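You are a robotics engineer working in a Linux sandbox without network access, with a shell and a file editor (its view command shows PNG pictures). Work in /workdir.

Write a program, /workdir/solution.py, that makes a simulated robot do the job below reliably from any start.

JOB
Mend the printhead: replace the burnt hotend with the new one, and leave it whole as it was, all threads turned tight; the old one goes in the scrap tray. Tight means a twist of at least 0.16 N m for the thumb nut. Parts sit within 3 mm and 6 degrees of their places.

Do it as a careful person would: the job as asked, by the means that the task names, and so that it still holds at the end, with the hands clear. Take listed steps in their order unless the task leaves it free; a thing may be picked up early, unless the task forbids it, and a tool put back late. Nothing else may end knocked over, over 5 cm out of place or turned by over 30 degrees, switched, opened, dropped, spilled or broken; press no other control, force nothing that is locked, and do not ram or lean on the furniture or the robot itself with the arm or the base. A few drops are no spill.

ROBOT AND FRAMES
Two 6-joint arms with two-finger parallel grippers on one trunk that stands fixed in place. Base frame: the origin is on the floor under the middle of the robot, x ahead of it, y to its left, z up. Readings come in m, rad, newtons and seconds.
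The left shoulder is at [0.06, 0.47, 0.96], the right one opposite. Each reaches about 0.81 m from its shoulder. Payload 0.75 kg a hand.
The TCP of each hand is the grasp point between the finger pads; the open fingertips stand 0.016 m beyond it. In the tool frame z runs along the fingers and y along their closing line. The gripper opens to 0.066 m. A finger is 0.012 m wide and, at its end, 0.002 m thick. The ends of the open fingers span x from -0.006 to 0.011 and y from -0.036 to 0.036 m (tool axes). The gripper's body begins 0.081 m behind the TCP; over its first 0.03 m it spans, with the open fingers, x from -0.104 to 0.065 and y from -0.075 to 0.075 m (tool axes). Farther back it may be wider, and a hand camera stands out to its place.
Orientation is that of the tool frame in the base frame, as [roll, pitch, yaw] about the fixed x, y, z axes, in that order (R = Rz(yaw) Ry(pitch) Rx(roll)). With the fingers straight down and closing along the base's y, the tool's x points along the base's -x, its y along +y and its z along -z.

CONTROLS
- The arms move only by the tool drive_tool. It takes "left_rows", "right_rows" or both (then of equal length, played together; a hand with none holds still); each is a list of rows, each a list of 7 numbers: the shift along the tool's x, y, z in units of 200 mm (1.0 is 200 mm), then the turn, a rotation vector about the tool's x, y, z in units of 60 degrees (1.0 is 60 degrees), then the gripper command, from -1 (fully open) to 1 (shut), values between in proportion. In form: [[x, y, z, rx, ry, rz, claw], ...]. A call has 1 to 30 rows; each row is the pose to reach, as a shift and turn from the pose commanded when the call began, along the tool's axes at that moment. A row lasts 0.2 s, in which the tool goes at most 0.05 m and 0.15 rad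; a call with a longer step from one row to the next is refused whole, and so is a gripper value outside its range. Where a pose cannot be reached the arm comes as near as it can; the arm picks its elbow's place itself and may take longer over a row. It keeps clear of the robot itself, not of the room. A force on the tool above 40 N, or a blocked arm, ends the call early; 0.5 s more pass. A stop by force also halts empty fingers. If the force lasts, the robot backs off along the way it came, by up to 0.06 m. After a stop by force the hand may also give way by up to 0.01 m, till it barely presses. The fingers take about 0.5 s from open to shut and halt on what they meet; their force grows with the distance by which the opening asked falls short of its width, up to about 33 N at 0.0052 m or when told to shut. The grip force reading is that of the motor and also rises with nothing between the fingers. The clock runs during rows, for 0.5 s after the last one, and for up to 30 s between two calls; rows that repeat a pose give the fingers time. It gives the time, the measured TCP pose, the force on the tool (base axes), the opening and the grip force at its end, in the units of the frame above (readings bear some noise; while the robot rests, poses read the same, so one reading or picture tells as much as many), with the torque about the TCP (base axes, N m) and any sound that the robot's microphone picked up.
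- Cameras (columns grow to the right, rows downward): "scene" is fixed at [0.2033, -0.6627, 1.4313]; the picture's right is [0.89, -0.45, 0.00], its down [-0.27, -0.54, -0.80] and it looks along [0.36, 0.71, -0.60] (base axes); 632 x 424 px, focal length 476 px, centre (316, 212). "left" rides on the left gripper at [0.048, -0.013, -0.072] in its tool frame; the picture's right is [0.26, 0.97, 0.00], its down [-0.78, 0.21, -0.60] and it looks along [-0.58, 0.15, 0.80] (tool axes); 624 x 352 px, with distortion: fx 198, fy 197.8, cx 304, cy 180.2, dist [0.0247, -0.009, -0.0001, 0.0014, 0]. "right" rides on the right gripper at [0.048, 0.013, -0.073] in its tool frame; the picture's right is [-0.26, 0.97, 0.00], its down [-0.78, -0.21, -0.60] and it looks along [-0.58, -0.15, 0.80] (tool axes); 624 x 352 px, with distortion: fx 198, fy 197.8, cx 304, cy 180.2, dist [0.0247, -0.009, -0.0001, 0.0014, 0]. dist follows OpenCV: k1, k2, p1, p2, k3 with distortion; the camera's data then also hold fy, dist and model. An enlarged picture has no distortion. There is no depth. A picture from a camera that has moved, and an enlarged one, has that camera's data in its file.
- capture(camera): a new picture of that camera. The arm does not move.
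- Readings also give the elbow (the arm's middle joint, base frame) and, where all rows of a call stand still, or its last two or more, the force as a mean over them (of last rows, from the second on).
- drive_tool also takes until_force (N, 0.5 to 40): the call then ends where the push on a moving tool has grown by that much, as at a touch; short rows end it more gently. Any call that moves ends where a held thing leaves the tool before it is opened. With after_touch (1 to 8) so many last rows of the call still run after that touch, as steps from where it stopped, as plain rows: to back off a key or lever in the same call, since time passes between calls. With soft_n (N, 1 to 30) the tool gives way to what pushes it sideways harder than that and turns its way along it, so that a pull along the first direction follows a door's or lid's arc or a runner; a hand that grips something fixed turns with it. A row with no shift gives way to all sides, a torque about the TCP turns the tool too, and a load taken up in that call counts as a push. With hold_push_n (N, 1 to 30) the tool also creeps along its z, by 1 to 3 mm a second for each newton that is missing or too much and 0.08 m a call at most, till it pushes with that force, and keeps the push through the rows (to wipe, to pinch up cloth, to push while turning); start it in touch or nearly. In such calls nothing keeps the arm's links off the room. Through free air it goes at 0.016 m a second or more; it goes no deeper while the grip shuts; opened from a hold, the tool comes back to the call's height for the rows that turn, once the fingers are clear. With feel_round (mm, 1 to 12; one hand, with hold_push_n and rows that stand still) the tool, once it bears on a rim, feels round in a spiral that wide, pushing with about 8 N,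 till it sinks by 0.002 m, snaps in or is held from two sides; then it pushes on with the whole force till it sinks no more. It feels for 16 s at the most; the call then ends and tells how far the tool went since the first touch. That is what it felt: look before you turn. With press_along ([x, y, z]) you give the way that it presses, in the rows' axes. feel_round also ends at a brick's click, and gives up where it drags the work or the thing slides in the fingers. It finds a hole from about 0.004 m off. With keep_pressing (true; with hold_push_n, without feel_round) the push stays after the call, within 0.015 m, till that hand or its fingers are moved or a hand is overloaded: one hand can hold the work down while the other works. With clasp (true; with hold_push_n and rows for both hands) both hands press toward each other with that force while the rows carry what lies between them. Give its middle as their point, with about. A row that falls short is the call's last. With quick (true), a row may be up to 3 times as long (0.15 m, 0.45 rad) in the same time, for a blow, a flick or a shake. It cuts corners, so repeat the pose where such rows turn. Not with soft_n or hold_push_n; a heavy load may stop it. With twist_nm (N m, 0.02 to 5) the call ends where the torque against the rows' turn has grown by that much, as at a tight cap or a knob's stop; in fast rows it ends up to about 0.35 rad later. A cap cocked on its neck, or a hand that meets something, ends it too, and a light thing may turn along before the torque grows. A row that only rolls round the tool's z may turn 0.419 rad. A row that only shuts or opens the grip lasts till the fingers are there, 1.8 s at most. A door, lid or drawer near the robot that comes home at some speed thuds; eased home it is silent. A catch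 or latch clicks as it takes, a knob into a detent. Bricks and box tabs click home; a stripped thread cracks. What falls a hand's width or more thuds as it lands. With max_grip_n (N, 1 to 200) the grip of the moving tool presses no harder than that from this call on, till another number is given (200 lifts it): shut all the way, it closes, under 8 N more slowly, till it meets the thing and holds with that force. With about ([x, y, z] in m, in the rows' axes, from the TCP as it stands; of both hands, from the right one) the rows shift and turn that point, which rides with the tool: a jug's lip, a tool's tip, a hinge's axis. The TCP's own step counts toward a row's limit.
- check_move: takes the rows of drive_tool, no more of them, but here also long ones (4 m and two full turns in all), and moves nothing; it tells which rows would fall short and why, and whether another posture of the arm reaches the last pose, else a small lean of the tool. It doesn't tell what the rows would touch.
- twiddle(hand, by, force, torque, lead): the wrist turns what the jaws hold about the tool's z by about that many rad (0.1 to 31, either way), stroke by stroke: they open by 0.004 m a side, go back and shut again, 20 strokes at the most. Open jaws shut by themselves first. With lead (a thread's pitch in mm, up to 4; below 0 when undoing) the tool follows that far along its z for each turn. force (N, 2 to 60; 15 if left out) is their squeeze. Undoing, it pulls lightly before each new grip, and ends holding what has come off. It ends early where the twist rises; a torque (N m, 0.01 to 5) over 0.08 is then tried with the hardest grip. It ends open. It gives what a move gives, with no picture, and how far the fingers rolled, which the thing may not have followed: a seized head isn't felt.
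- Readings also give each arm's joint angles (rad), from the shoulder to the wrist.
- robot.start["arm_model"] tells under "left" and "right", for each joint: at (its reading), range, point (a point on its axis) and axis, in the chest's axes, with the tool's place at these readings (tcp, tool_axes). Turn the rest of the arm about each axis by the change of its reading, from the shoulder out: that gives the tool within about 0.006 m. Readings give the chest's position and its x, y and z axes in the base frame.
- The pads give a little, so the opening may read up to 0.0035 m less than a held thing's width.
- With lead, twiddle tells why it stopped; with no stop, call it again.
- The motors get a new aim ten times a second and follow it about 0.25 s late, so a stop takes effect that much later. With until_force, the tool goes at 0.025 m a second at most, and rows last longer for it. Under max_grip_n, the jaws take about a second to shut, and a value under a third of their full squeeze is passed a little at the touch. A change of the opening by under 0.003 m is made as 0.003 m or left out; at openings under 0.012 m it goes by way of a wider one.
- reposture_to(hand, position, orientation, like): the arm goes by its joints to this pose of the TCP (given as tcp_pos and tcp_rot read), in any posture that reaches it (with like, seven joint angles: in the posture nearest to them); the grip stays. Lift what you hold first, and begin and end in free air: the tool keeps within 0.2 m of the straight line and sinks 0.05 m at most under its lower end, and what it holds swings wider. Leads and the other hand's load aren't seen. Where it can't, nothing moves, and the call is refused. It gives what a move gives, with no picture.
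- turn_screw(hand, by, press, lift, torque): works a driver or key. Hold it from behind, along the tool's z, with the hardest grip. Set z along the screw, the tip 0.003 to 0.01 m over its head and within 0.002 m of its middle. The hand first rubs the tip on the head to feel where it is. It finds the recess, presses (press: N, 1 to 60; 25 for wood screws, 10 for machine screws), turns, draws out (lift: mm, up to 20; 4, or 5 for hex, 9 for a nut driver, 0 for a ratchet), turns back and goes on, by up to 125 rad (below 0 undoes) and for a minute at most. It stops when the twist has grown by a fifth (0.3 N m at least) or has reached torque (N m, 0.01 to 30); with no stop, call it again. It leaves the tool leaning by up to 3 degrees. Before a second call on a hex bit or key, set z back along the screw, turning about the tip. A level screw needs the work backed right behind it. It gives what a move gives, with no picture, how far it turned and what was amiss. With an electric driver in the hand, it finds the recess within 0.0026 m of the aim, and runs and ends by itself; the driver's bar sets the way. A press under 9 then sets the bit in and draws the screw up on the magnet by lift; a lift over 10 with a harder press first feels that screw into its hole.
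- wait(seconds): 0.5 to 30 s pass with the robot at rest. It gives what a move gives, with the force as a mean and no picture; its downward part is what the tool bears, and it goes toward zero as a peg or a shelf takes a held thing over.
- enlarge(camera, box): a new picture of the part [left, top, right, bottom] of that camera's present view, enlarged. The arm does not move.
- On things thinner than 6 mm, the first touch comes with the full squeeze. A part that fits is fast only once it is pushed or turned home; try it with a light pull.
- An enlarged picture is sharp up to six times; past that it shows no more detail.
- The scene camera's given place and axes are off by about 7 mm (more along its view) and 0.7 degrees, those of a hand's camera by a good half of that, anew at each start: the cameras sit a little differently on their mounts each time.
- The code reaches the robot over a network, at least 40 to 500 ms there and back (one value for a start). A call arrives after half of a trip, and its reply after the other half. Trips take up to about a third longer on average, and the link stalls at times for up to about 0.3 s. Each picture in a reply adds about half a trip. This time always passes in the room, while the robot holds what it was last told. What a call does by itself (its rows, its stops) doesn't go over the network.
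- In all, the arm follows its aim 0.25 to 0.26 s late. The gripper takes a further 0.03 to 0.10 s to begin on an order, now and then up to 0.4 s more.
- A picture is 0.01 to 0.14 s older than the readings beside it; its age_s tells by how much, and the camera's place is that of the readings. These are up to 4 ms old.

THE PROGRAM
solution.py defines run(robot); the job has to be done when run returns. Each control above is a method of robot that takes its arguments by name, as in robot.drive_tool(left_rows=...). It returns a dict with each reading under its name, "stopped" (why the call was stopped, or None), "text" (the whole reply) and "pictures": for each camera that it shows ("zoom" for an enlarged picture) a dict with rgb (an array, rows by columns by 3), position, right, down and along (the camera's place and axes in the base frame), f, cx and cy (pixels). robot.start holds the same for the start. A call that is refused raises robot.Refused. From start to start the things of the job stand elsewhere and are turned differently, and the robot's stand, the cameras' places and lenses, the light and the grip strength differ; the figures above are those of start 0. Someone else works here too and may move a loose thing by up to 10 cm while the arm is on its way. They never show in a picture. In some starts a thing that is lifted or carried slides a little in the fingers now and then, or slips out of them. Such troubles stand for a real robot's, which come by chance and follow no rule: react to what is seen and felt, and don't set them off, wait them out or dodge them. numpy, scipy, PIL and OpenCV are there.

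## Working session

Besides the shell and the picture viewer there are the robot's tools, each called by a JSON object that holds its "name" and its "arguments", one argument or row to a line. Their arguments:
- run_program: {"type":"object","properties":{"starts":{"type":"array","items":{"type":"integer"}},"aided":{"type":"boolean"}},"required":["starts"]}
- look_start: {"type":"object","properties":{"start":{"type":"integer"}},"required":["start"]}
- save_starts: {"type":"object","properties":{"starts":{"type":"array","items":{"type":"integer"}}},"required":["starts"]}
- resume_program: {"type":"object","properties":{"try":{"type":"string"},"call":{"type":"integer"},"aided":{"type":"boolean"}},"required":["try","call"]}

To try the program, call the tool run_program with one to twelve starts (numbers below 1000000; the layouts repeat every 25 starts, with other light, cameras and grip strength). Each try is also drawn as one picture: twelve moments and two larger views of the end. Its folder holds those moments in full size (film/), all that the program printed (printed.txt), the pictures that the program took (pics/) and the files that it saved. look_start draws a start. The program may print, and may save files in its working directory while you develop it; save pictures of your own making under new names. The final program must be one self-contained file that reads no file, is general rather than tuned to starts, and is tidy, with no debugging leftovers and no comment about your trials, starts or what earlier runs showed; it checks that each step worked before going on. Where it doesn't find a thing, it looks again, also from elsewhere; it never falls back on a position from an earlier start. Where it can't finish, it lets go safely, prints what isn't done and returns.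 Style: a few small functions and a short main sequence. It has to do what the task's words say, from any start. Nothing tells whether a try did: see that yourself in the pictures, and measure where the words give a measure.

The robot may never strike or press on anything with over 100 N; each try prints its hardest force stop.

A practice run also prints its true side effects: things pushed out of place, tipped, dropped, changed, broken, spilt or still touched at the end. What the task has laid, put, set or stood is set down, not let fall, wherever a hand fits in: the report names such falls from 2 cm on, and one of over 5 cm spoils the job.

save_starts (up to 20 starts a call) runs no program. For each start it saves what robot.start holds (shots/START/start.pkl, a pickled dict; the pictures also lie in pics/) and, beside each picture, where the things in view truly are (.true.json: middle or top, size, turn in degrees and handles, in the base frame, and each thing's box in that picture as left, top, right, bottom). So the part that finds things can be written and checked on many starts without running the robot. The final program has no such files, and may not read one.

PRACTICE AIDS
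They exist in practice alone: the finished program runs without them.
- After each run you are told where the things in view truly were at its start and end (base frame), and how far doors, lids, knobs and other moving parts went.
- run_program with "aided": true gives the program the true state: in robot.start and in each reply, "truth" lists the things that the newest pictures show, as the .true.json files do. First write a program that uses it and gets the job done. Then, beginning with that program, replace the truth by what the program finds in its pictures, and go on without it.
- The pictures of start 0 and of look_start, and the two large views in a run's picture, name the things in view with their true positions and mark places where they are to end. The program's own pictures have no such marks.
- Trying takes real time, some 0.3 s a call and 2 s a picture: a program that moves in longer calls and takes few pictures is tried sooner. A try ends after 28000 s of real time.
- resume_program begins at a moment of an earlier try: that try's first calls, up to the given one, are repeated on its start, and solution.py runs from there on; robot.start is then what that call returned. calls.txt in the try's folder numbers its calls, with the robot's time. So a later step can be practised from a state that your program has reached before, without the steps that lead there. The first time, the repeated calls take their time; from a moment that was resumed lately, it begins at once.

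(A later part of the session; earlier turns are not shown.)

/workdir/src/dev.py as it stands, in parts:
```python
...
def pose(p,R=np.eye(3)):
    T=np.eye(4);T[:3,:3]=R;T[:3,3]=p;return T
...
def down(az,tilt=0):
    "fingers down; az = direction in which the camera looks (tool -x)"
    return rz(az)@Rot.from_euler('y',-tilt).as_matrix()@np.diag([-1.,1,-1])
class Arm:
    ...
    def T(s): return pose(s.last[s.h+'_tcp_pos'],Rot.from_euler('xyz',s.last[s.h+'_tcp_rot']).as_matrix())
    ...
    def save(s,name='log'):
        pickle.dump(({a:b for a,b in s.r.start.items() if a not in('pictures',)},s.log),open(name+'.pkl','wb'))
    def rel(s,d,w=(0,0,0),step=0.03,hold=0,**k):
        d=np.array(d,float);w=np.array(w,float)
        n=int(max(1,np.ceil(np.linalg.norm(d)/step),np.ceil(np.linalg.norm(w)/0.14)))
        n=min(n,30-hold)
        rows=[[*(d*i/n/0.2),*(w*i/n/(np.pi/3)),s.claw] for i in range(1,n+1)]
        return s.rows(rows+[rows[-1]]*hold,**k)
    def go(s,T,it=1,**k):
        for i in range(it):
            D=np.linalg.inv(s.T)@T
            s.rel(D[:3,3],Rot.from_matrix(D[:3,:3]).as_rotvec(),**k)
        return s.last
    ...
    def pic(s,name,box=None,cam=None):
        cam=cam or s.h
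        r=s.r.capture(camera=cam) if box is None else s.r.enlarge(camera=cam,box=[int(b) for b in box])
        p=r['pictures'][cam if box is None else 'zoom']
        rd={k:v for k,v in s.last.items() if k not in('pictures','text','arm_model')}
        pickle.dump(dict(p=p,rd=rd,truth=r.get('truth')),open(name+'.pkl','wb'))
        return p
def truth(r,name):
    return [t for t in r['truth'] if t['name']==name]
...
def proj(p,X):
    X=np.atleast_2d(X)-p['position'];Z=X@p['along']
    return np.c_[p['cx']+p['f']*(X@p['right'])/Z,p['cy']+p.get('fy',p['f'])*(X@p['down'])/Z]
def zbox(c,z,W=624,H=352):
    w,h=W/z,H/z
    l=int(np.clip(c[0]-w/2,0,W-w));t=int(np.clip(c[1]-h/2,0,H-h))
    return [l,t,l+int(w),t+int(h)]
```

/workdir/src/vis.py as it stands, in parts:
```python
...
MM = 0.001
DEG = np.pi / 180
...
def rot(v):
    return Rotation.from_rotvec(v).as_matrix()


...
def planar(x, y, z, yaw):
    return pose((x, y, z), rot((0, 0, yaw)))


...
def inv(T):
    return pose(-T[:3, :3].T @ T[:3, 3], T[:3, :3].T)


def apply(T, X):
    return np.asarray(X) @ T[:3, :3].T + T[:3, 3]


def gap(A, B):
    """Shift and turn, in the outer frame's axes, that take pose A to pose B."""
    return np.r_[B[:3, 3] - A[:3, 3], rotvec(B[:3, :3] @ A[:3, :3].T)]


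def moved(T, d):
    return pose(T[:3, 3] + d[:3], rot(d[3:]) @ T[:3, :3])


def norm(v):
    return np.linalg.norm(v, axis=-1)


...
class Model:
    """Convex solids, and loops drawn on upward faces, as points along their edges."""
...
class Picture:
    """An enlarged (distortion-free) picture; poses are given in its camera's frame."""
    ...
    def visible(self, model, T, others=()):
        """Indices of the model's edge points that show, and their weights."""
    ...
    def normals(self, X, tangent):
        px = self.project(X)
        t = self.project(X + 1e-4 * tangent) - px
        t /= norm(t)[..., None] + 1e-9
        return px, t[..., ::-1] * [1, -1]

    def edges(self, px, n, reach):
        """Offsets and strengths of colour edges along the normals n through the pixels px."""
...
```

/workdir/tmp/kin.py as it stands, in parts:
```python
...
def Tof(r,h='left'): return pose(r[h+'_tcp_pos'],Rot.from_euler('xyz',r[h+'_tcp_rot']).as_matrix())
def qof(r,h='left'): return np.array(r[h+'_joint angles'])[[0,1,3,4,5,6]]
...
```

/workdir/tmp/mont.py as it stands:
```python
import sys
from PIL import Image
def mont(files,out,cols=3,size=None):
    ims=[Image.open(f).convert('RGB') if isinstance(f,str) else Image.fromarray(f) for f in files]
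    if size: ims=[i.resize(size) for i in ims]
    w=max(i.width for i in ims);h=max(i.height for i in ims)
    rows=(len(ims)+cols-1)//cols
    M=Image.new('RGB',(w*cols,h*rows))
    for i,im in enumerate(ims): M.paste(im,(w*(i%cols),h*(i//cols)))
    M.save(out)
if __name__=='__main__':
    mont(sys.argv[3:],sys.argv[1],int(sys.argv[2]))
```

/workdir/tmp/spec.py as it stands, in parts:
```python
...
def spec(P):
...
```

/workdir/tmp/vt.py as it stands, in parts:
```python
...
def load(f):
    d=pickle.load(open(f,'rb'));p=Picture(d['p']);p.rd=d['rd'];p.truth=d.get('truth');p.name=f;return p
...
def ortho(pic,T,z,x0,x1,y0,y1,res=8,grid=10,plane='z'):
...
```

View /workdir/tmp/a.png

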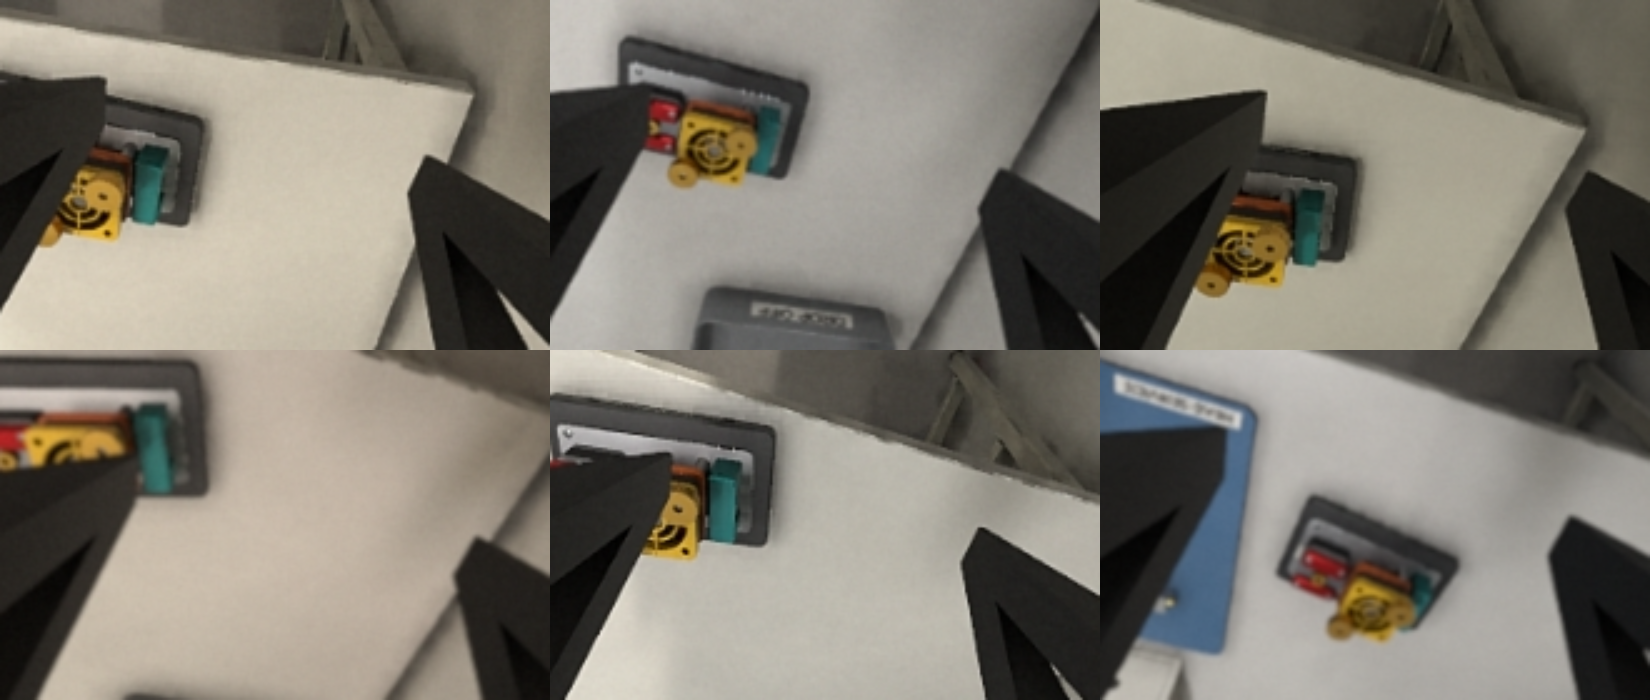

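```bash
cd /workdir; cat > src/x5.py <<'E'
def run(robot):
    L=Arm(robot,'left');Rr=Arm(robot,'right')
    g=truth(robot.start,'fan guard')[0]
    c=np.array(g['centre'])
    L.go(pose([0.55,0.52 if c[1]<0.36 else 0.25,0.80+0.1],down(0)),it=2)
    Rr.last=L.last
    Rr.go(pose([0.55,-0.1,0.84],down(0)),it=2)
    L.last=Rr.last
    for A in (L,Rr):
        for k,claw in enumerate([-1,-0.4,0.3,1]):
            A.claw=claw;A.rel([0,0,0],hold=4)
            A.pic(f'f{A.h}{k}a',[0,0,624,352]);A.pic(f'f{A.h}{k}b',[180,100,430,241])
            if k==2 and A is Rr:
                for j,az in enumerate((0,50,100)):
                    A.go(pose([0.55,-0.1,0.84],down(np.radians(az))))
                    px=proj(robot.start['pictures']['scene'],A.T[:3,3]+[0,0,0.04])[0]
                    A.pic(f's{j}',zbox(px,4.5,632,424),cam='scene')
                A.go(pose([0.55,-0.1,0.84],down(0)))
        A.claw=-1;A.rel([0,0,0],hold=3)
    L.last=Rr.last
    L.go(pose([c[0],c[1],0.92],down(0)),it=2)
    L.pic('r00',zbox([304,90],1.6));L.rel([0,0,0],[0,0,2.2])
    for k in range(1,10):
        L.pic(f'r{k:02d}',zbox([304,90],1.6));L.rel([0,0,0],[0,0,-0.5])
    L.save()
E
cat src/dev.py src/x5.py > solution.py; cat > tmp/tb.py <<'E'
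from vt import *
import json
ims=[]
for s in (1,9,2,6,16,19):
    st=pickle.load(open(f'../shots/{s}/start.pkl','rb'));p=Picture(st['pictures']['scene'])
    ims.append(ortho(p,inv(p.given)@pose((0,0,0.74),rot((0,0,-np.pi/2)))@np.diag([10,10,1,1.]),0,-75,60,28,90,res=6,grid=10))
mont(ims,'a.png',2)
E
cd tmp; python3 tb.py
```

```text
(no output)
```

{"name": "run_program", "arguments": {
  "starts": [8,13,3],
  "aided": true
}}

```text
start 8: the program ran to its end; ended at 56 s after 59 calls; force stops 0; side effects: none; picture: runs/009_start8/film.png
truly, at the start (base frame, m): print head stand middle [0.579, 0.365, 0.782], turned -66.0 degrees; new hotend middle [0.644, 0.031, 0.76], turned 94.0 degrees; clamp plate middle [0.575, 0.374, 0.788], turned -66.0 degrees; heat sink fan middle [0.575, 0.374, 0.799], turned -66.0 degrees; fan guard middle [0.575, 0.374, 0.811], turned -66.0 degrees; air duct middle [0.559, 0.41, 0.776], turned -66.0 degrees; thumb nut middle [0.601, 0.364, 0.821], turned -66.0 degrees; thumb nut middle [0.548, 0.384, 0.821], turned -66.0 degrees; burnt hotend middle [0.572, 0.381, 0.772], turned 137.0 degrees; scrap tray top [0.656, -0.351, 0.752], turned -88.0 degrees; print head board middle [0.58, -0.158, 0.744], turned -88.0 degrees
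truly, at the end (base frame, m): print head stand middle [0.579, 0.365, 0.782], turned -66.0 degrees; new hotend middle [0.644, 0.031, 0.76], turned 94.0 degrees; clamp plate middle [0.575, 0.374, 0.788], turned -66.0 degrees; heat sink fan middle [0.575, 0.374, 0.799], turned -66.0 degrees; fan guard middle [0.575, 0.374, 0.811], turned -66.0 degrees; air duct middle [0.559, 0.41, 0.776], turned -66.0 degrees; thumb nut middle [0.601, 0.364, 0.821], turned -66.0 degrees; thumb nut middle [0.548, 0.384, 0.821], turned -66.0 degrees; burnt hotend middle [0.572, 0.381, 0.772], turned 137.0 degrees; scrap tray top [0.656, -0.351, 0.752], turned -88.0 degrees; print head board middle [0.58, -0.158, 0.744], turned -88.0 degrees; scrap tray middle [0.656, -0.351, 0.763], turned -88.0 degrees; print head leaflet middle [0.862, -0.15, 0.873], turned -90.0 degrees; drop off tray middle [0.958, 0.47, 0.77], turned -90.0 degrees

start 13: the program ran to its end; ended at 54 s after 59 calls; force stops 0; side effects: none; picture: runs/009_start13/film.png
truly, at the start (base frame, m): print head stand middle [0.503, 0.291, 0.782], turned -90.0 degrees; new hotend middle [0.653, 0.046, 0.76], turned 91.0 degrees; clamp plate middle [0.503, 0.301, 0.788], turned -90.0 degrees; heat sink fan middle [0.503, 0.301, 0.799], turned -90.0 degrees; fan guard middle [0.503, 0.301, 0.811], turned -90.0 degrees; air duct middle [0.503, 0.34, 0.776], turned -90.0 degrees; thumb nut middle [0.523, 0.281, 0.821], turned -90.0 degrees; thumb nut middle [0.483, 0.321, 0.821], turned -90.0 degrees; scrap tray top [0.646, -0.336, 0.752], turned -91.0 degrees; print head board middle [0.58, -0.14, 0.744], turned -91.0 degrees
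truly, at the end (base frame, m): print head stand middle [0.503, 0.291, 0.782], turned -90.0 degrees; new hotend middle [0.653, 0.046, 0.76], turned 91.0 degrees; clamp plate middle [0.503, 0.301, 0.788], turned -90.0 degrees; heat sink fan middle [0.503, 0.301, 0.799], turned -90.0 degrees; fan guard middle [0.503, 0.301, 0.811], turned -90.0 degrees; air duct middle [0.503, 0.34, 0.776], turned -90.0 degrees; thumb nut middle [0.523, 0.281, 0.821], turned -90.0 degrees; thumb nut middle [0.483, 0.321, 0.821], turned -90.0 degrees; burnt hotend middle [0.503, 0.308, 0.772], turned 52.0 degrees; scrap tray top [0.646, -0.336, 0.752], turned -91.0 degrees; print head board middle [0.58, -0.14, 0.744], turned -91.0 degrees; scrap tray middle [0.646, -0.336, 0.763], turned -91.0 degrees; print head leaflet middle [0.862, -0.15, 0.873], turned -90.0 degrees

start 3: the program ran to its end; ended at 54 s after 59 calls; force stops 0; side effects: none; picture: runs/009_start3/film.png
truly, at the start (base frame, m): print head stand middle [0.494, 0.303, 0.782], turned -74.0 degrees; new hotend middle [0.658, 0.059, 0.76], turned 90.0 degrees; clamp plate middle [0.491, 0.312, 0.788], turned -74.0 degrees; heat sink fan middle [0.491, 0.312, 0.799], turned -74.0 degrees; fan guard middle [0.491, 0.312, 0.811], turned -74.0 degrees; air duct middle [0.48, 0.35, 0.776], turned -74.0 degrees; thumb nut middle [0.516, 0.299, 0.821], turned -74.0 degrees; thumb nut middle [0.466, 0.326, 0.821], turned -74.0 degrees; burnt hotend middle [0.489, 0.319, 0.772], turned -32.0 degrees; scrap tray top [0.648, -0.323, 0.752], turned -92.0 degrees; print head board middle [0.583, -0.126, 0.744], turned -92.0 degrees
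truly, at the end (base frame, m): print head stand middle [0.494, 0.303, 0.782], turned -74.0 degrees; new hotend middle [0.658, 0.059, 0.76], turned 90.0 degrees; clamp plate middle [0.491, 0.312, 0.788], turned -74.0 degrees; heat sink fan middle [0.491, 0.312, 0.799], turned -74.0 degrees; fan guard middle [0.491, 0.312, 0.811], turned -74.0 degrees; air duct middle [0.48, 0.35, 0.776], turned -74.0 degrees; thumb nut middle [0.516, 0.299, 0.821], turned -74.0 degrees; thumb nut middle [0.466, 0.326, 0.821], turned -74.0 degrees; burnt hotend middle [0.489, 0.319, 0.772], turned -32.0 degrees; scrap tray top [0.648, -0.323, 0.752], turned -92.0 degrees; print head board middle [0.583, -0.126, 0.744], turned -92.0 degrees; scrap tray middle [0.648, -0.323, 0.763], turned -92.0 degrees; print head leaflet middle [0.862, -0.15, 0.873], turned -90.0 degrees
```

View /workdir/tmp/a.png

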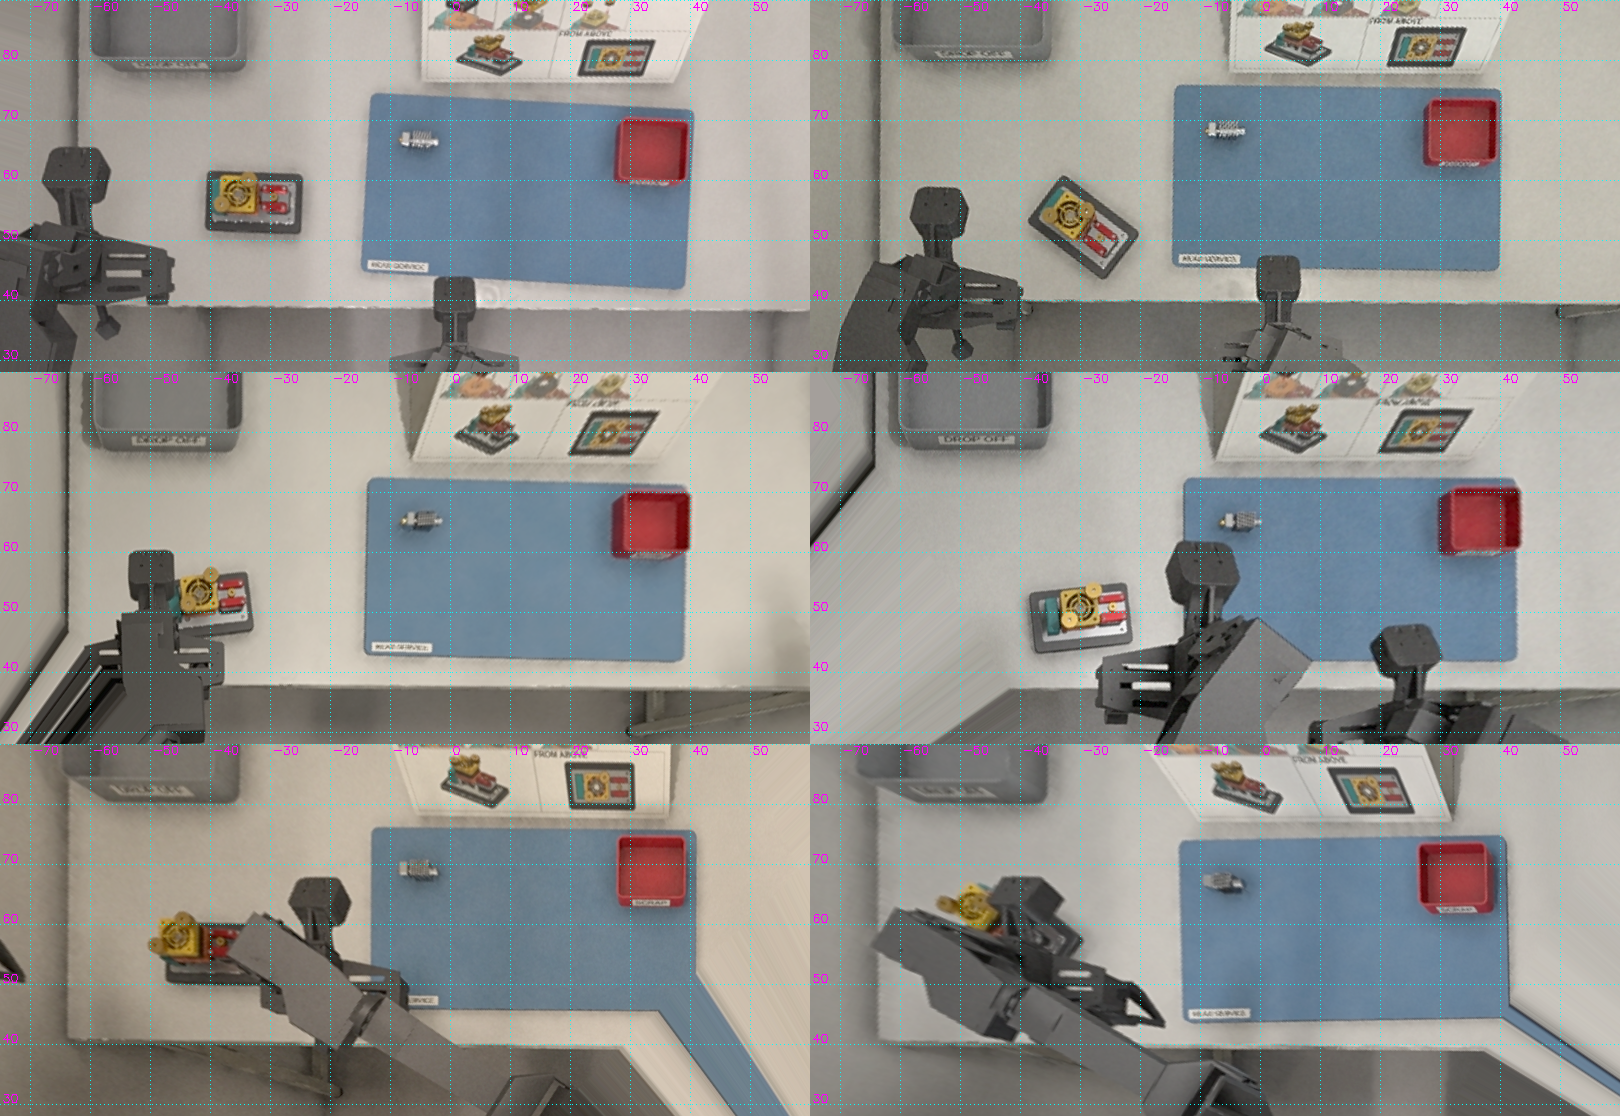

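```bash
cd /workdir/runs/009_start8; cat > ../../tmp/g.py <<'E'
from vt import *
def show(fs,out='/workdir/tmp/a.png',cols=3,g=0.6,size=None):
    mont([(255*(load(f).rgb/255.)**g).astype(np.uint8) for f in fs],out,cols,size)
if __name__=='__main__': show(sys.argv[2:],cols=int(sys.argv[1]))
E
python3 ../../tmp/g.py 3 s0.pkl s1.pkl s2.pkl fleft0a.pkl fleft0b.pkl fleft2b.pkl fright0a.pkl fright2b.pkl fleft3b.pkl; python3 -c "
import pickle
for k in range(4):
  d=pickle.load(open(f'fleft{k}a.pkl','rb'));print(d['rd']['left_opening'],d['rd']['left_grip_force'],d['p']['f'],d['p']['cx'],d['p']['cy'])"
```

```text
0.0661 0.1 192.7 304.9 179.3
0.0459 0.1 192.7 304.9 179.3
0.023 0.1 192.7 304.9 179.3
0.0 25.8 192.7 304.9 179.3
```

View /workdir/tmp/a.png

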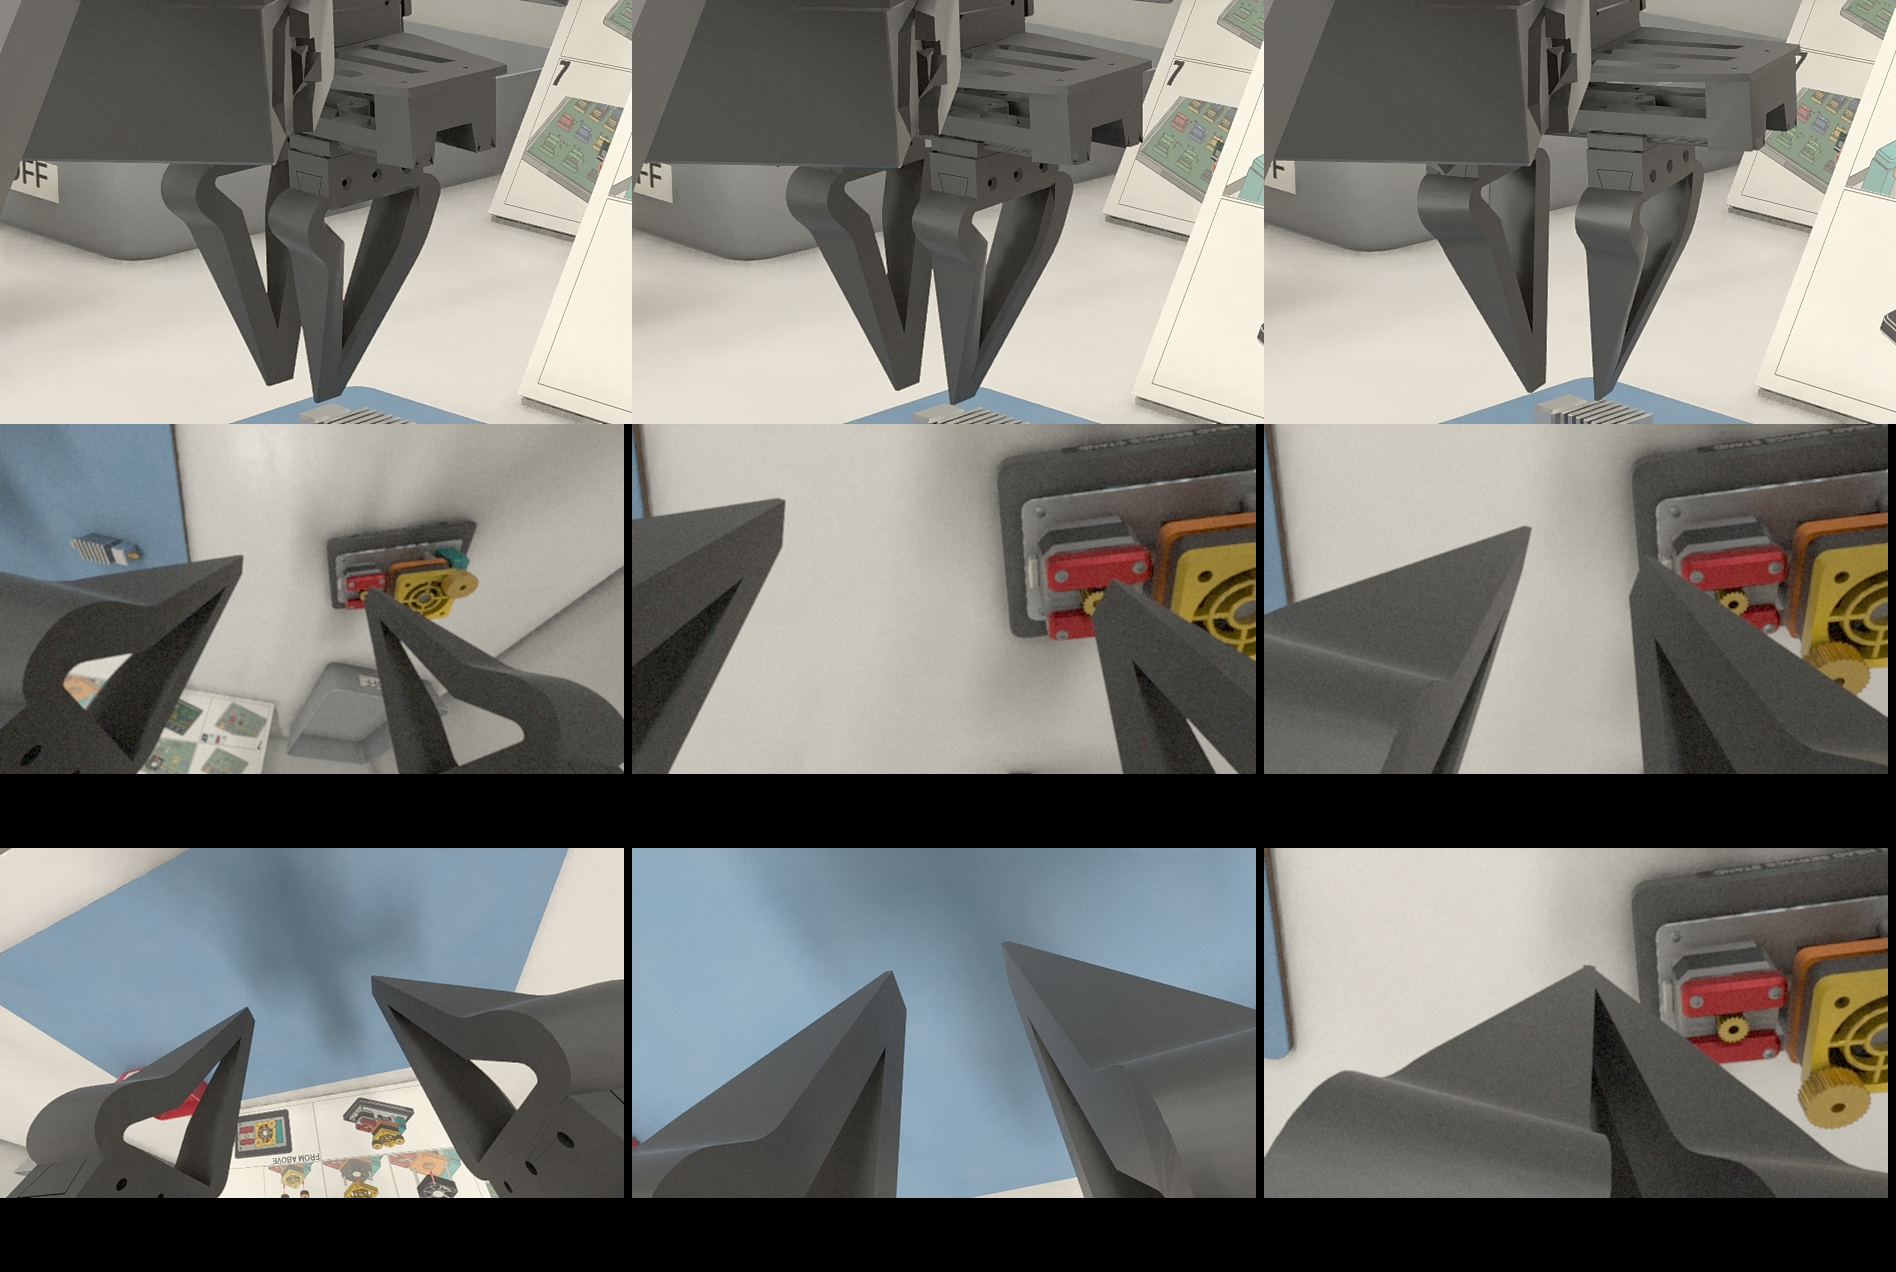

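```bash
cd /workdir/tmp; python3 - <<'E'
from vt import *
for s in (8,13,3):
  for k in range(3):
    r=load(f'../runs/009_start{s}/s{k}.pkl').rd;print(s,r['time'],r['right_tcp_pos'],r['right_tcp_rot'],r['right_joint angles'],r['stopped'],[ (a,b) for a,b in r.items() if 'allow' in a or 'short' in a])
st,log=pickle.load(open('../runs/009_start8/log.pkl','rb'))
for rows,k,r in log[-11:]: print(r['left_joint angles'],r['stopped'],r['text'].split('\n')[-3][:100])
print(load('../runs/008_start13/a16.pkl').rd)
E
cat ../runs/009_start8/calls.txt | sed -n 25,36p
```

```text
8 25.8 [0.5203, -0.0869, 0.8571] [3.131, -0.003, 3.14] [0.689, 1.21, 0.0, 0.204, 0.012, 1.723, 0.693] None [("right joints allow a turn about the tool's z of", [2.269, -3.665])]
8 27.1 [0.5239, -0.0907, 0.856] [3.131, 0.0, -3.016] [0.682, 1.211, 0.0, 0.204, 0.01, 1.721, 0.557] None [("right joints allow a turn about the tool's z of", [2.443, -3.491])]
8 28.6 [0.5268, -0.0918, 0.8533] [3.129, 0.009, -2.743] [0.677, 1.216, 0.0, 0.204, 0.009, 1.71, 0.281] None [("right joints allow a turn about the tool's z of", [2.793, -3.316])]
13 24.2 [0.5246, -0.0927, 0.8578] [3.136, 0.0, 3.142] [0.681, 1.201, 0.0, 0.222, 0.003, 1.717, 0.681] None [("right joints allow a turn about the tool's z of", [2.269, -3.665])]
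13 25.4 [0.5272, -0.0955, 0.8542] [3.138, 0.0, -3.02] [0.674, 1.208, 0.0, 0.218, 0.005, 1.714, 0.552] None [("right joints allow a turn about the tool's z of", [2.443, -3.491])]
13 26.9 [0.529, -0.0991, 0.8416] [3.139, -0.012, -2.679] [0.668, 1.232, 0.0, 0.209, 0.003, 1.71, 0.206] None [("right joints allow a turn about the tool's z of", [2.793, -3.142])]
3 24.4 [0.5234, -0.0913, 0.8578] [3.136, 0.0, 3.14] [0.684, 1.194, 0.0, 0.232, 0.003, 1.71, 0.686] None [("right joints allow a turn about the tool's z of", [2.269, -3.665])]
3 25.6 [0.5262, -0.0933, 0.8572] [3.133, 0.004, -3.014] [0.677, 1.201, 0.0, 0.222, 0.007, 1.712, 0.552] None [("right joints allow a turn about the tool's z of", [2.443, -3.491])]
3 27.0 [0.5252, -0.0979, 0.8354] [-3.141, -0.026, -2.815] [0.672, 1.211, 0.0, 0.276, 0.009, 1.681, 0.346] None [("right joints allow a turn about the tool's z of", [2.618, -3.316])]
[0.182, 0.641, 0.0, 1.091, 0.005, 1.419, 0.182] None left joints allow a turn about the tool's z of: [3.142, -2.793]
[0.18, 0.639, 0.0, 1.075, 0.003, 1.428, -2.016] None left joints allow a turn about the tool's z of: [1.047, -5.061]
[0.18, 0.639, 0.0, 1.072, 0.003, 1.431, -1.525] None left joints allow a turn about the tool's z of: [1.396, -4.538]
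[0.18, 0.639, 0.0, 1.072, 0.0, 1.431, -1.023] None left joints allow a turn about the tool's z of: [1.92, -4.014]
[0.18, 0.637, 0.0, 1.066, 0.002, 1.436, -0.518] None left joints allow a turn about the tool's z of: [2.443, -3.491]
[0.18, 0.637, 0.0, 1.066, 0.003, 1.433, -0.024] None left joints allow a turn about the tool's z of: [2.967, -2.967]
[0.18, 0.637, 0.0, 1.066, 0.003, 1.435, 0.476] None left joints allow a turn about the tool's z of: [3.491, -2.443]
[0.18, 0.635, 0.0, 1.066, 0.003, 1.435, 0.977] None left joints allow a turn about the tool's z of: [4.014, -1.92]
[0.18, 0.635, 0.0, 1.066, 0.005, 1.435, 1.475] None left joints allow a turn about the tool's z of: [4.538, -1.571]
[0.18, 0.635, 0.0, 1.066, 0.003, 1.431, 1.977] None left joints allow a turn about the tool's z of: [4.887, -1.047]
[0.18, 0.634, 0.0, 1.066, 0.005, 1.431, 2.471] None left joints allow a turn about the tool's z of: [5.411, -0.524]
{'stopped': None, 'time': 57.6, 'left_tcp_pos': [0.3987, 0.3371, 0.8875], 'left_tcp_rot': [-3.133, 0.769, 2.792], 'left_wrist_force': [7.7, -4.3, -4.8], 'left_wrist_torque': [-0.05, -0.07, 0.07], 'left_opening': 0.066, 'left_grip_force': 0.1, 'left_joint angles': [0.382, -0.079, 0.0, 2.538, -2.983, 0.087, 3.005], 'left_elbow': [0.0931, 0.4569, 1.2642], 'left hand out of reach, approached as far as the arm can': 'row 1 (row 1: joint 4, 6 at its end (1 is at the shoulder); short by 0.011 m and 0.07 rad)', 'right_tcp_pos': [0.3517, -0.0427, 0.9728], 'right_tcp_rot': [-3.131, -0.01, -3.141], 'right_wrist_force': [-0.8, 0.5, 0.4], 'right_wrist_torque': [-0.04, -0.03, 0.01], 'right_opening': 0.066, 'right_grip_force': 0.1, 'right_joint angles': [0.97, 0.609, 0.0, 0.96, 0.003, 1.587, 0.97], 'right_elbow': [0.1837, -0.2881, 1.1721], "left joints allow a turn about the tool's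 z of": [6.109, -0.175], 'chest position': [0.0, 0.0001, 0.96], 'chest axes': [[1.0, 0.0, 0.0], [0.0, 1.0, 0.0], [0.0, 0.0, 1.0]], 'truth': [{'name': 'print head stand', 'centre': [0.503, 0.291, 0.782], 'size': [0.16, 0.1, 0.085], 'yaw': -90.0, 'tilt': 0, 'foot_top_z': [0.74, 0.825]}, {'name': 'new hotend', 'centre': [0.653, 0.046, 0.76], 'size': [0.024, 0.024, 0.066], 'yaw': 91.0, 'tilt': 90, 'foot_top_z': [0.748, 0.772]}, {'name': 'clamp plate', 'centre': [0.503, 0.301, 0.788], 'size': [0.054, 0.054, 0.008], 'yaw': -90.0, 'tilt': 0, 'foot_top_z': [0.784, 0.792]}, {'name': 'heat sink fan', 'centre': [0.503, 0.301, 0.799], 'size': [0.05, 0.05, 0.015], 'yaw': -90.0, 'tilt': 0, 'foot_top_z': [0.792, 0.807]}, {'name': 'fan guard', 'centre': [0.503, 0.301, 0.811], 'size': [0.054, 0.054, 0.008], 'yaw': -90.0, 'tilt': 0, 'foot_top_z': [0.807, 0.815]}, {'name': 'air duct', 'centre': [0.503, 0.34, 0.776], 'size': [0.018, 0.052, 0.031], 'yaw': -90.0, 'tilt': 0, 'foot_top_z': [0.76, 0.791]}, {'name': 'thumb nut', 'centre': [0.523, 0.281, 0.821], 'size': [0.024, 0.024, 0.013], 'yaw': -90.0, 'tilt': 0, 'foot_top_z': [0.815, 0.828]}, {'name': 'thumb nut', 'centre': [0.483, 0.321, 0.821], 'size': [0.024, 0.024, 0.013], 'yaw': -90.0, 'tilt': 0, 'foot_top_z': [0.815, 0.828]}, {'name': 'burnt hotend', 'centre': [0.503, 0.308, 0.772], 'size': [0.024, 0.024, 0.066], 'yaw': 52.0, 'tilt': 90, 'foot_top_z': [0.76, 0.784]}, {'name': 'scrap tray', 'top': [0.646, -0.336, 0.752], 'size': [0.1, 0.09], 'yaw': -91.0}, {'name': 'print head board', 'centre': [0.58, -0.14, 0.744], 'size': [0.54, 0.3, 0.008], 'yaw': -91.0, 'tilt': 0, 'foot_top_z': [0.74, 0.748]}]}
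25 24.6 s enlarge
26 24.9 s enlarge
27 25.8 s drive_tool
28 25.9 s enlarge
29 27.1 s drive_tool
30 27.2 s enlarge
31 28.6 s drive_tool
32 28.7 s enlarge
33 29.6 s drive_tool
34 31.5 s drive_tool
35 31.7 s enlarge
36 31.9 s enlarge
```

```bash
cd /workdir; cat >> src/vis.py <<'E'

    def showing(self, group, T, others):
        """Visible edge points, their tangents and weights, of models posed within a group."""
        out = []
        for k, (model, A) in enumerate(group):
            mates = [(m, T @ B, -0.1 * MM) for j, (m, B) in enumerate(group) if j != k]
            i, w = self.visible(model, T @ A, mates + list(others))
            out.append((apply(A, model.points[i]), model.tangent[i] @ A[:3, :3].T, w))
        return [np.concatenate(x) for x in zip(*out)]

    def fit(self, group, T, prior, cov, others, blur=4.0):
        """Draw a group's edges onto the picture's, from pose T. Gives pose, covariance and matched share."""
        pull = np.linalg.inv(cov)
        for k, width in enumerate(np.r_[np.geomspace(blur, 1, 7), 1, 1]):
            if k % 3 == 0:
                P, tangent, w = self.showing(group, T, others)
            if w.sum() < 15:
                return T, cov, 0.0
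            X = apply(T, P)
            px, n = self.normals(X, tangent @ T[:3, :3].T)
            offsets, strength = self.edges(px, n, int(2.5 * width) + 1)
            score = strength * np.exp(-0.5 * (offsets / width) ** 2)
            best = np.arange(len(X)), score.argmax(1)
            g = np.c_[n * self.f, -np.sum(n * (px - self.c), 1)] / X[:, 2:]
            J = np.c_[g, np.cross(X - T[:3, 3], g)]
            W = w * score[best] / (2 * width) ** 2
            info = J.T @ (J * W[:, None]) + pull
            T = moved(T, np.linalg.solve(info, J.T @ (W * offsets[best]) + pull @ gap(T, prior)))
        return T, np.linalg.inv(info), float(w @ (score[best] > 0.1) / w.sum())

    @functools.cached_property
    def edge_maps(self):
        """Nearness to an edge, for each of eight directions."""
        gx, gy = (cv2.Sobel(self.tone, -1, *d) / 4 for d in [(1, 0), (0, 1)])
        level = self.tone.mean(2) + 30
        maps = []
        for a in np.arange(8) * np.pi / 8:
            along = norm(gx * np.cos(a) + gy * np.sin(a)) - norm(gy * np.cos(a) - gx * np.sin(a))
            c = np.maximum(along / level - 0.03, 0).astype(np.float32)
            maps.append(cv2.GaussianBlur(cv2.dilate(c / (c + 0.15), np.ones((3, 3))), (0, 0), 1.5))
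        return np.array(maps)

    def search(self, group, prior, cov, others, tries=6000, keep=4):
        """The likeliest poses among many drawn about the prior, with their scores."""
        P, tangent, w = self.showing(group, prior, others)
        if w.sum() < 15:
            return []
        rng = np.random.default_rng(0)
        i = rng.choice(len(P), 160, p=w / w.sum())
        root = np.linalg.cholesky(cov)
        z = rng.normal(size=(tries, 6))
        for spread in (0.3, 0.12, 0):
            d = z @ root.T
            R = (rot(d[:, 3:]) @ prior[:3, :3]).transpose(0, 2, 1)
            px, n = self.normals(P[i] @ R + (prior[:3, 3] + d[:, :3])[:, None], tangent[i] @ R)
            u, v = np.clip(np.round(px), 0, self.size - 1).astype(int).transpose(2, 0, 1)
            way = np.round(np.arctan2(n[..., 1], n[..., 0]) * 8 / np.pi).astype(int) % 8
            score = self.edge_maps[way, v, u].mean(1)
            top = np.argsort(-score)[:40]
            if spread:
                z = np.repeat(z[top], tries // 120, 0)
                z += spread * rng.normal(size=z.shape)
        picks = []
        for k in np.argsort(-score)[:300]:
            if len(picks) < keep and all(norm(z[k] - z[j]) > 0.6 for j in picks):
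                picks.append(k)
        return [(score[k], moved(prior, d[k])) for k in picks]

    def locate(self, group, prior, cov, others=(), sure=0.8):
        """Fit a group near its prior pose, searching wider if that does not match well."""
        best = self.fit(group, prior, prior, cov, others)
        if best[2] < sure:
            for _, T in self.search(group, prior, cov, others):
                best = max(best, self.fit(group, T, prior, cov, others, 3.0), key=lambda f: f[2])
        return best
E
sed -i '1s/.*/import functools\n\nimport cv2/' src/vis.py
cat > src/est.py <<'E'


# ---------------------------------------------------------------- where things are

def spread(shift, turn):
    """Covariance of a pose from standard deviations in mm and degrees, one value or three of each."""
    return np.diag(np.r_[np.ones(3) * shift * MM, np.ones(3) * turn * DEG] ** 2)


def both(R):
    return np.kron(np.eye(2), R)


def lever(r):
    """Carries a small shift and turn over to a point r away."""
    L = np.eye(6)
    L[:3, 3:] = np.cross(r, np.eye(3))
    return L


class Belief:
    """One Kalman filter over the arms' joint errors, the camera mounts and the poses of things."""

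    def __init__(self):
        self.value, self.slot, self.cov = {}, {}, np.zeros((0, 0))

    def __getitem__(self, key):
        return self.value[key]

    def set(self, key, value, cov):
        if key not in self.slot:
            self.slot[key] = slice(len(self.cov), len(self.cov) + 6)
            self.cov = np.pad(self.cov, (0, 6))
        self.value[key] = value
        self.fade(key, np.zeros(6), cov)

    def fade(self, key, keep, cov):
        s = self.slot[key]
        self.cov[s] *= keep[:, None]
        self.cov[:, s] *= keep
        self.cov[s, s] += cov

    def loosen(self, key, cov):
        self.fade(key, np.ones(6), cov)

    def link(self, effects):
        """Sensitivity matrix and covariance of a pose that depends on the given entries."""
        A = np.zeros((6, len(self.cov)))
        for key, effect in effects.items():
            A[:, self.slot[key]] = effect
        return A, A @ self.cov @ A.T + spread(0.02, 0.01)

    def learn(self, effects, change, after):
        A, before = self.link(effects)
        K = self.cov @ A.T @ np.linalg.inv(before)
        self.cov -= K @ (before - after) @ K.T
        self.cov = (self.cov + self.cov.T) / 2
        for key, s in self.slot.items():
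            v, d = self.value[key], K[s] @ change
            self.value[key] = moved(v, d) if v.ndim == 2 else v + d


class Chain:
    """Kinematics of one arm."""

    def __init__(self, model, chest):
        i = [k for k, (low, high) in enumerate(model['range']) if high > low]
        self.index = i
        self.q0, self.limits = np.array(model['at'])[i], np.array(model['range'])[i]
        self.point = np.array(model['point'])[i] + chest
        self.axis = np.array(model['axis'])[i] / norm(np.array(model['axis'])[i])[:, None]
        self.tool = pose(np.add(model['tcp'], chest), Rotation.from_matrix(np.transpose(model['tool_axes'])).as_matrix())

    def forward(self, q):
        """Tool pose and Jacobian."""
        M, points, axes = np.eye(4), [], []
        for p, a, R in zip(self.point, self.axis, rot(self.axis * (q - self.q0)[:, None])):
            points.append(apply(M, p))
            axes.append(M[:3, :3] @ a)
            M = M @ pose(p - R @ p, R)
        T = M @ self.tool
        return T, np.c_[np.cross(axes, T[:3, 3] - points), axes].T

    def inverse(self, T, q):
        """Joints near q that give pose T, or None."""
        for _ in range(40):
            F, J = self.forward(q)
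            e = gap(F, T)
            if norm(e) < 1e-6:
                return q
            step = np.linalg.solve(J.T @ J + 1e-6 * np.eye(6), J.T @ e)
            q = q + step * min(1, 0.4 / np.abs(step).max())
        return None
E
cat > tmp/r1.py <<'E'
import sys;sys.path[:0]=['/workdir/tmp']
from vt import *
exec(open('/workdir/src/est.py').read())
from spec import *
from kin import Tof,qof
import time
P,_=pickle.load(open('ba13b.pkl','rb'));M={k:Model(*v) for k,v in spec(P).items()};I=np.eye(4)
grp=[(m,I) for m in M.values()]
out={}
for s in (8,13,3):
    st=pickle.load(open(f'../shots/{s}/start.pkl','rb'));K=Chain(st['arm_model']['left'],np.array(st['chest position']))
    X0=inv(Tof(st))@Picture(st['pictures']['left']).given
    B=Belief();B.set('dq',np.zeros(6),np.diag(np.array([.01,.015,.015,.04,.04,.05])**2));B.set('l',np.zeros(6),np.eye(6)*.002**2);B.set('X',X0,spread(4,.4))
    qp=None;Ts=[]
    for k in range(10):
        p=load(f'../runs/009_start{s}/r{k:02d}.pkl')
        if k==0:
            g=[t for t in p.truth if t['name']=='fan guard'][0];B.set('S',planar(*g['centre'][:2],0.74,g['yaw']*DEG),spread([1,1,.1],[.05,.05,1]))
        q=K.inverse(p.given@inv(X0),qof(p.rd))
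        if qp is not None:
            keep=np.exp(-np.abs(q-qp)/0.1);B.value['l']*=keep;B.fade('l',keep,np.diag(.002**2*(1-keep**2)+.0007**2))
        qp=q
        F,J=K.forward(q+B['dq']+B['l']);C=F@B['X'];S=B['S'];Rc=both(C[:3,:3].T)
        a=-Rc@lever(S[:3,3]-F[:3,3])@J
        eff={'S':Rc,'dq':a,'l':a,'X':-Rc@lever(S[:3,3]-C[:3,3])@both(F[:3,:3])}
        A,cov=B.link(eff);T0=inv(C)@S;t=time.time()
        T,post,ql=p.locate(grp,T0,cov)
        d=gap(T0,T);print(s,k,round(ql,2),d[:3]*1000,d[3:]/DEG,np.sqrt(np.diag(post))*[1e3,1e3,1e3,57,57,57],round(time.time()-t,1))
        if ql>0.7: B.learn(eff,d,post);Ts.append(T)
    print(B['dq']/DEG,(B['X'][:3,3]-X0[:3,3])*1000,gap(X0,B['X'])[3:]/DEG,np.sqrt(np.diag(B.cov))[12:18]*1000)
    out[s]=B['X']
pickle.dump(out,open('X.pkl','wb'))
E
cd tmp; python3 r1.py
```

```text
8 0 0.97 [7.1954 1.6815 0.0565] [0.4729 1.2013 1.2523] [0.1008 0.1459 0.2015 0.0987 0.0921 0.0766] 0.5
8 1 0.91 [ 4.548   0.481  -0.0025] [ 0.1949 -0.5049 -0.1931] [0.1035 0.1488 0.2029 0.1046 0.093  0.0879] 0.5
8 2 0.93 [-0.1073 -0.1646  0.0466] [ 0.0035 -0.0387 -0.0024] [0.083  0.1304 0.1926 0.0746 0.073  0.0747] 0.0
8 3 0.94 [ 0.1522  0.0454 -0.0903] [ 0.0218 -0.0003 -0.0212] [0.0781 0.1273 0.1883 0.0632 0.0655 0.073 ] 0.0
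8 4 0.95 [-0.1625  0.0623  0.0279] [ 0.0162  0.0438 -0.0561] [0.0768 0.1285 0.1863 0.0605 0.0632 0.0695] 0.0
8 5 0.94 [ 0.071  -0.2121  0.1105] [ 0.0128  0.0381 -0.0486] [0.0833 0.1274 0.1806 0.0629 0.0648 0.0662] 0.0
8 6 0.97 [ 0.0378 -0.1942 -0.0171] [ 0.0304  0.0462 -0.0583] [0.081  0.1228 0.1758 0.064  0.0645 0.0612] 0.0
8 7 0.98 [-0.0402 -0.078  -0.1853] [ 0.0685  0.0671 -0.0481] [0.0763 0.1258 0.179  0.0665 0.0676 0.0617] 0.0
8 8 0.98 [ 0.1276 -0.1328 -0.0163] [0.0564 0.0657 0.0056] [0.0824 0.1252 0.1875 0.0667 0.0716 0.0648] 0.0
8 9 0.98 [-0.0905  0.1894 -0.0755] [ 0.0006 -0.0423  0.0549] [0.0843 0.1199 0.2017 0.066  0.0737 0.0627] 0.0
[-0.4317 -0.8405  1.1601  1.5156 -1.5482 -0.6077] [ 2.2929 -1.7409  2.8664] [-0.1744 -0.0301  0.0223] [0.2253 0.3922 3.3423 0.7788 0.8231 6.8749]
13 0 0.96 [-10.3424   0.1524   6.4714] [ 0.0156  0.2521 -4.5402] [0.1043 0.1493 0.2023 0.0993 0.0942 0.0729] 0.6
13 1 0.94 [-9.9079  3.4698  2.6324] [ 0.1562 -0.2734 -0.0346] [0.1039 0.1452 0.2175 0.1101 0.0963 0.0852] 0.5
13 2 0.93 [ 0.1031 -0.3888 -0.2271] [ 0.0633  0.0261 -0.0218] [0.0847 0.1242 0.1952 0.0769 0.0728 0.0756] 0.0
13 3 0.94 [-0.0105 -0.1414 -0.0241] [ 0.0391  0.0228 -0.052 ] [0.0797 0.1219 0.1982 0.0644 0.0654 0.0686] 0.0
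13 4 0.95 [-0.0382 -0.4681 -0.1536] [ 0.0528  0.0811 -0.0832] [0.0837 0.1209 0.185  0.0596 0.065  0.0675] 0.0
13 5 0.96 [-0.3299  0.0654 -0.0281] [-0.0355 -0.0092 -0.0541] [0.0835 0.1172 0.1733 0.0613 0.0642 0.0623] 0.0
13 6 0.97 [-0.2554 -0.0203  0.0659] [ 0.0289 -0.0127 -0.0785] [0.0762 0.1228 0.1656 0.0665 0.0661 0.061 ] 0.0
13 7 0.96 [ 0.2208 -0.1635 -0.0911] [ 0.0894  0.0849 -0.0366] [0.0774 0.1259 0.1777 0.0689 0.0703 0.0642] 0.0
13 8 0.96 [ 0.0602 -0.1906 -0.1942] [0.0346 0.0015 0.0559] [0.0869 0.1265 0.2457 0.0744 0.0792 0.067 ] 0.0
13 9 0.94 [ 0.1063  0.0337 -0.0143] [ 0.0004 -0.0496  0.107 ] [0.081  0.121  0.1981 0.0681 0.0758 0.0638] 0.0
[ 0.451   0.6689 -1.378  -1.8597  2.0493 -2.1944] [ 5.5962 -0.3623 -3.556 ] [-0.2226 -0.0296  0.0285] [0.2184 0.3975 3.2743 0.7797 0.8389 6.8217]
3 0 0.93 [-0.2986  0.6091 -3.9219] [ 1.1787 -2.0841  0.4958] [0.1029 0.1493 0.1955 0.0979 0.0916 0.0748] 0.0
3 1 0.93 [1.0593 2.5039 1.5304] [-1.1938 -0.1901  0.1278] [0.1073 0.1416 0.2102 0.1071 0.0955 0.0885] 0.0
3 2 0.95 [ 0.0313 -0.0008  0.074 ] [ 0.014   0.1105 -0.2202] [0.0839 0.1217 0.1809 0.073  0.0717 0.0746] 0.0
3 3 0.94 [ 0.2353  0.1669 -0.1312] [ 0.0144  0.0612 -0.0809] [0.0781 0.123  0.1848 0.0631 0.0646 0.0718] 0.0
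3 4 0.95 [ 0.2492 -0.1738  0.2306] [ 0.0112  0.0852 -0.0735] [0.0789 0.1255 0.1755 0.0615 0.0629 0.0692] 0.0
3 5 0.94 [-0.058  -0.0153 -0.0389] [-0.0085  0.1438 -0.2199] [0.0819 0.1194 0.1661 0.0622 0.063  0.0622] 0.0
3 6 0.96 [ 0.0936  0.0678 -0.011 ] [ 0.0188 -0.0024  0.009 ] [0.0791 0.1194 0.1609 0.0636 0.0647 0.0603] 0.0
3 7 0.98 [ 0.3965 -0.3037 -0.1067] [0.1036 0.0651 0.0532] [0.0764 0.1222 0.1662 0.0665 0.0675 0.063 ] 0.0
3 8 0.94 [ 0.3605 -0.1235 -0.1641] [0.0364 0.0473 0.0689] [0.0868 0.1228 0.2177 0.0723 0.076  0.066 ] 0.0
3 9 0.94 [-0.4086 -0.2406 -0.2359] [ 0.044  -0.0434  0.0087] [0.0861 0.1177 0.2167 0.0711 0.0767 0.0649] 0.0
[ 0.9142 -0.1304  0.6654 -2.3843 -1.0602  3.1321] [ 0.4438 -3.8742  0.8533] [ 0.3213  0.4239 -0.0427] [0.2278 0.3748 3.2699 0.7744 0.8113 6.8827]
```

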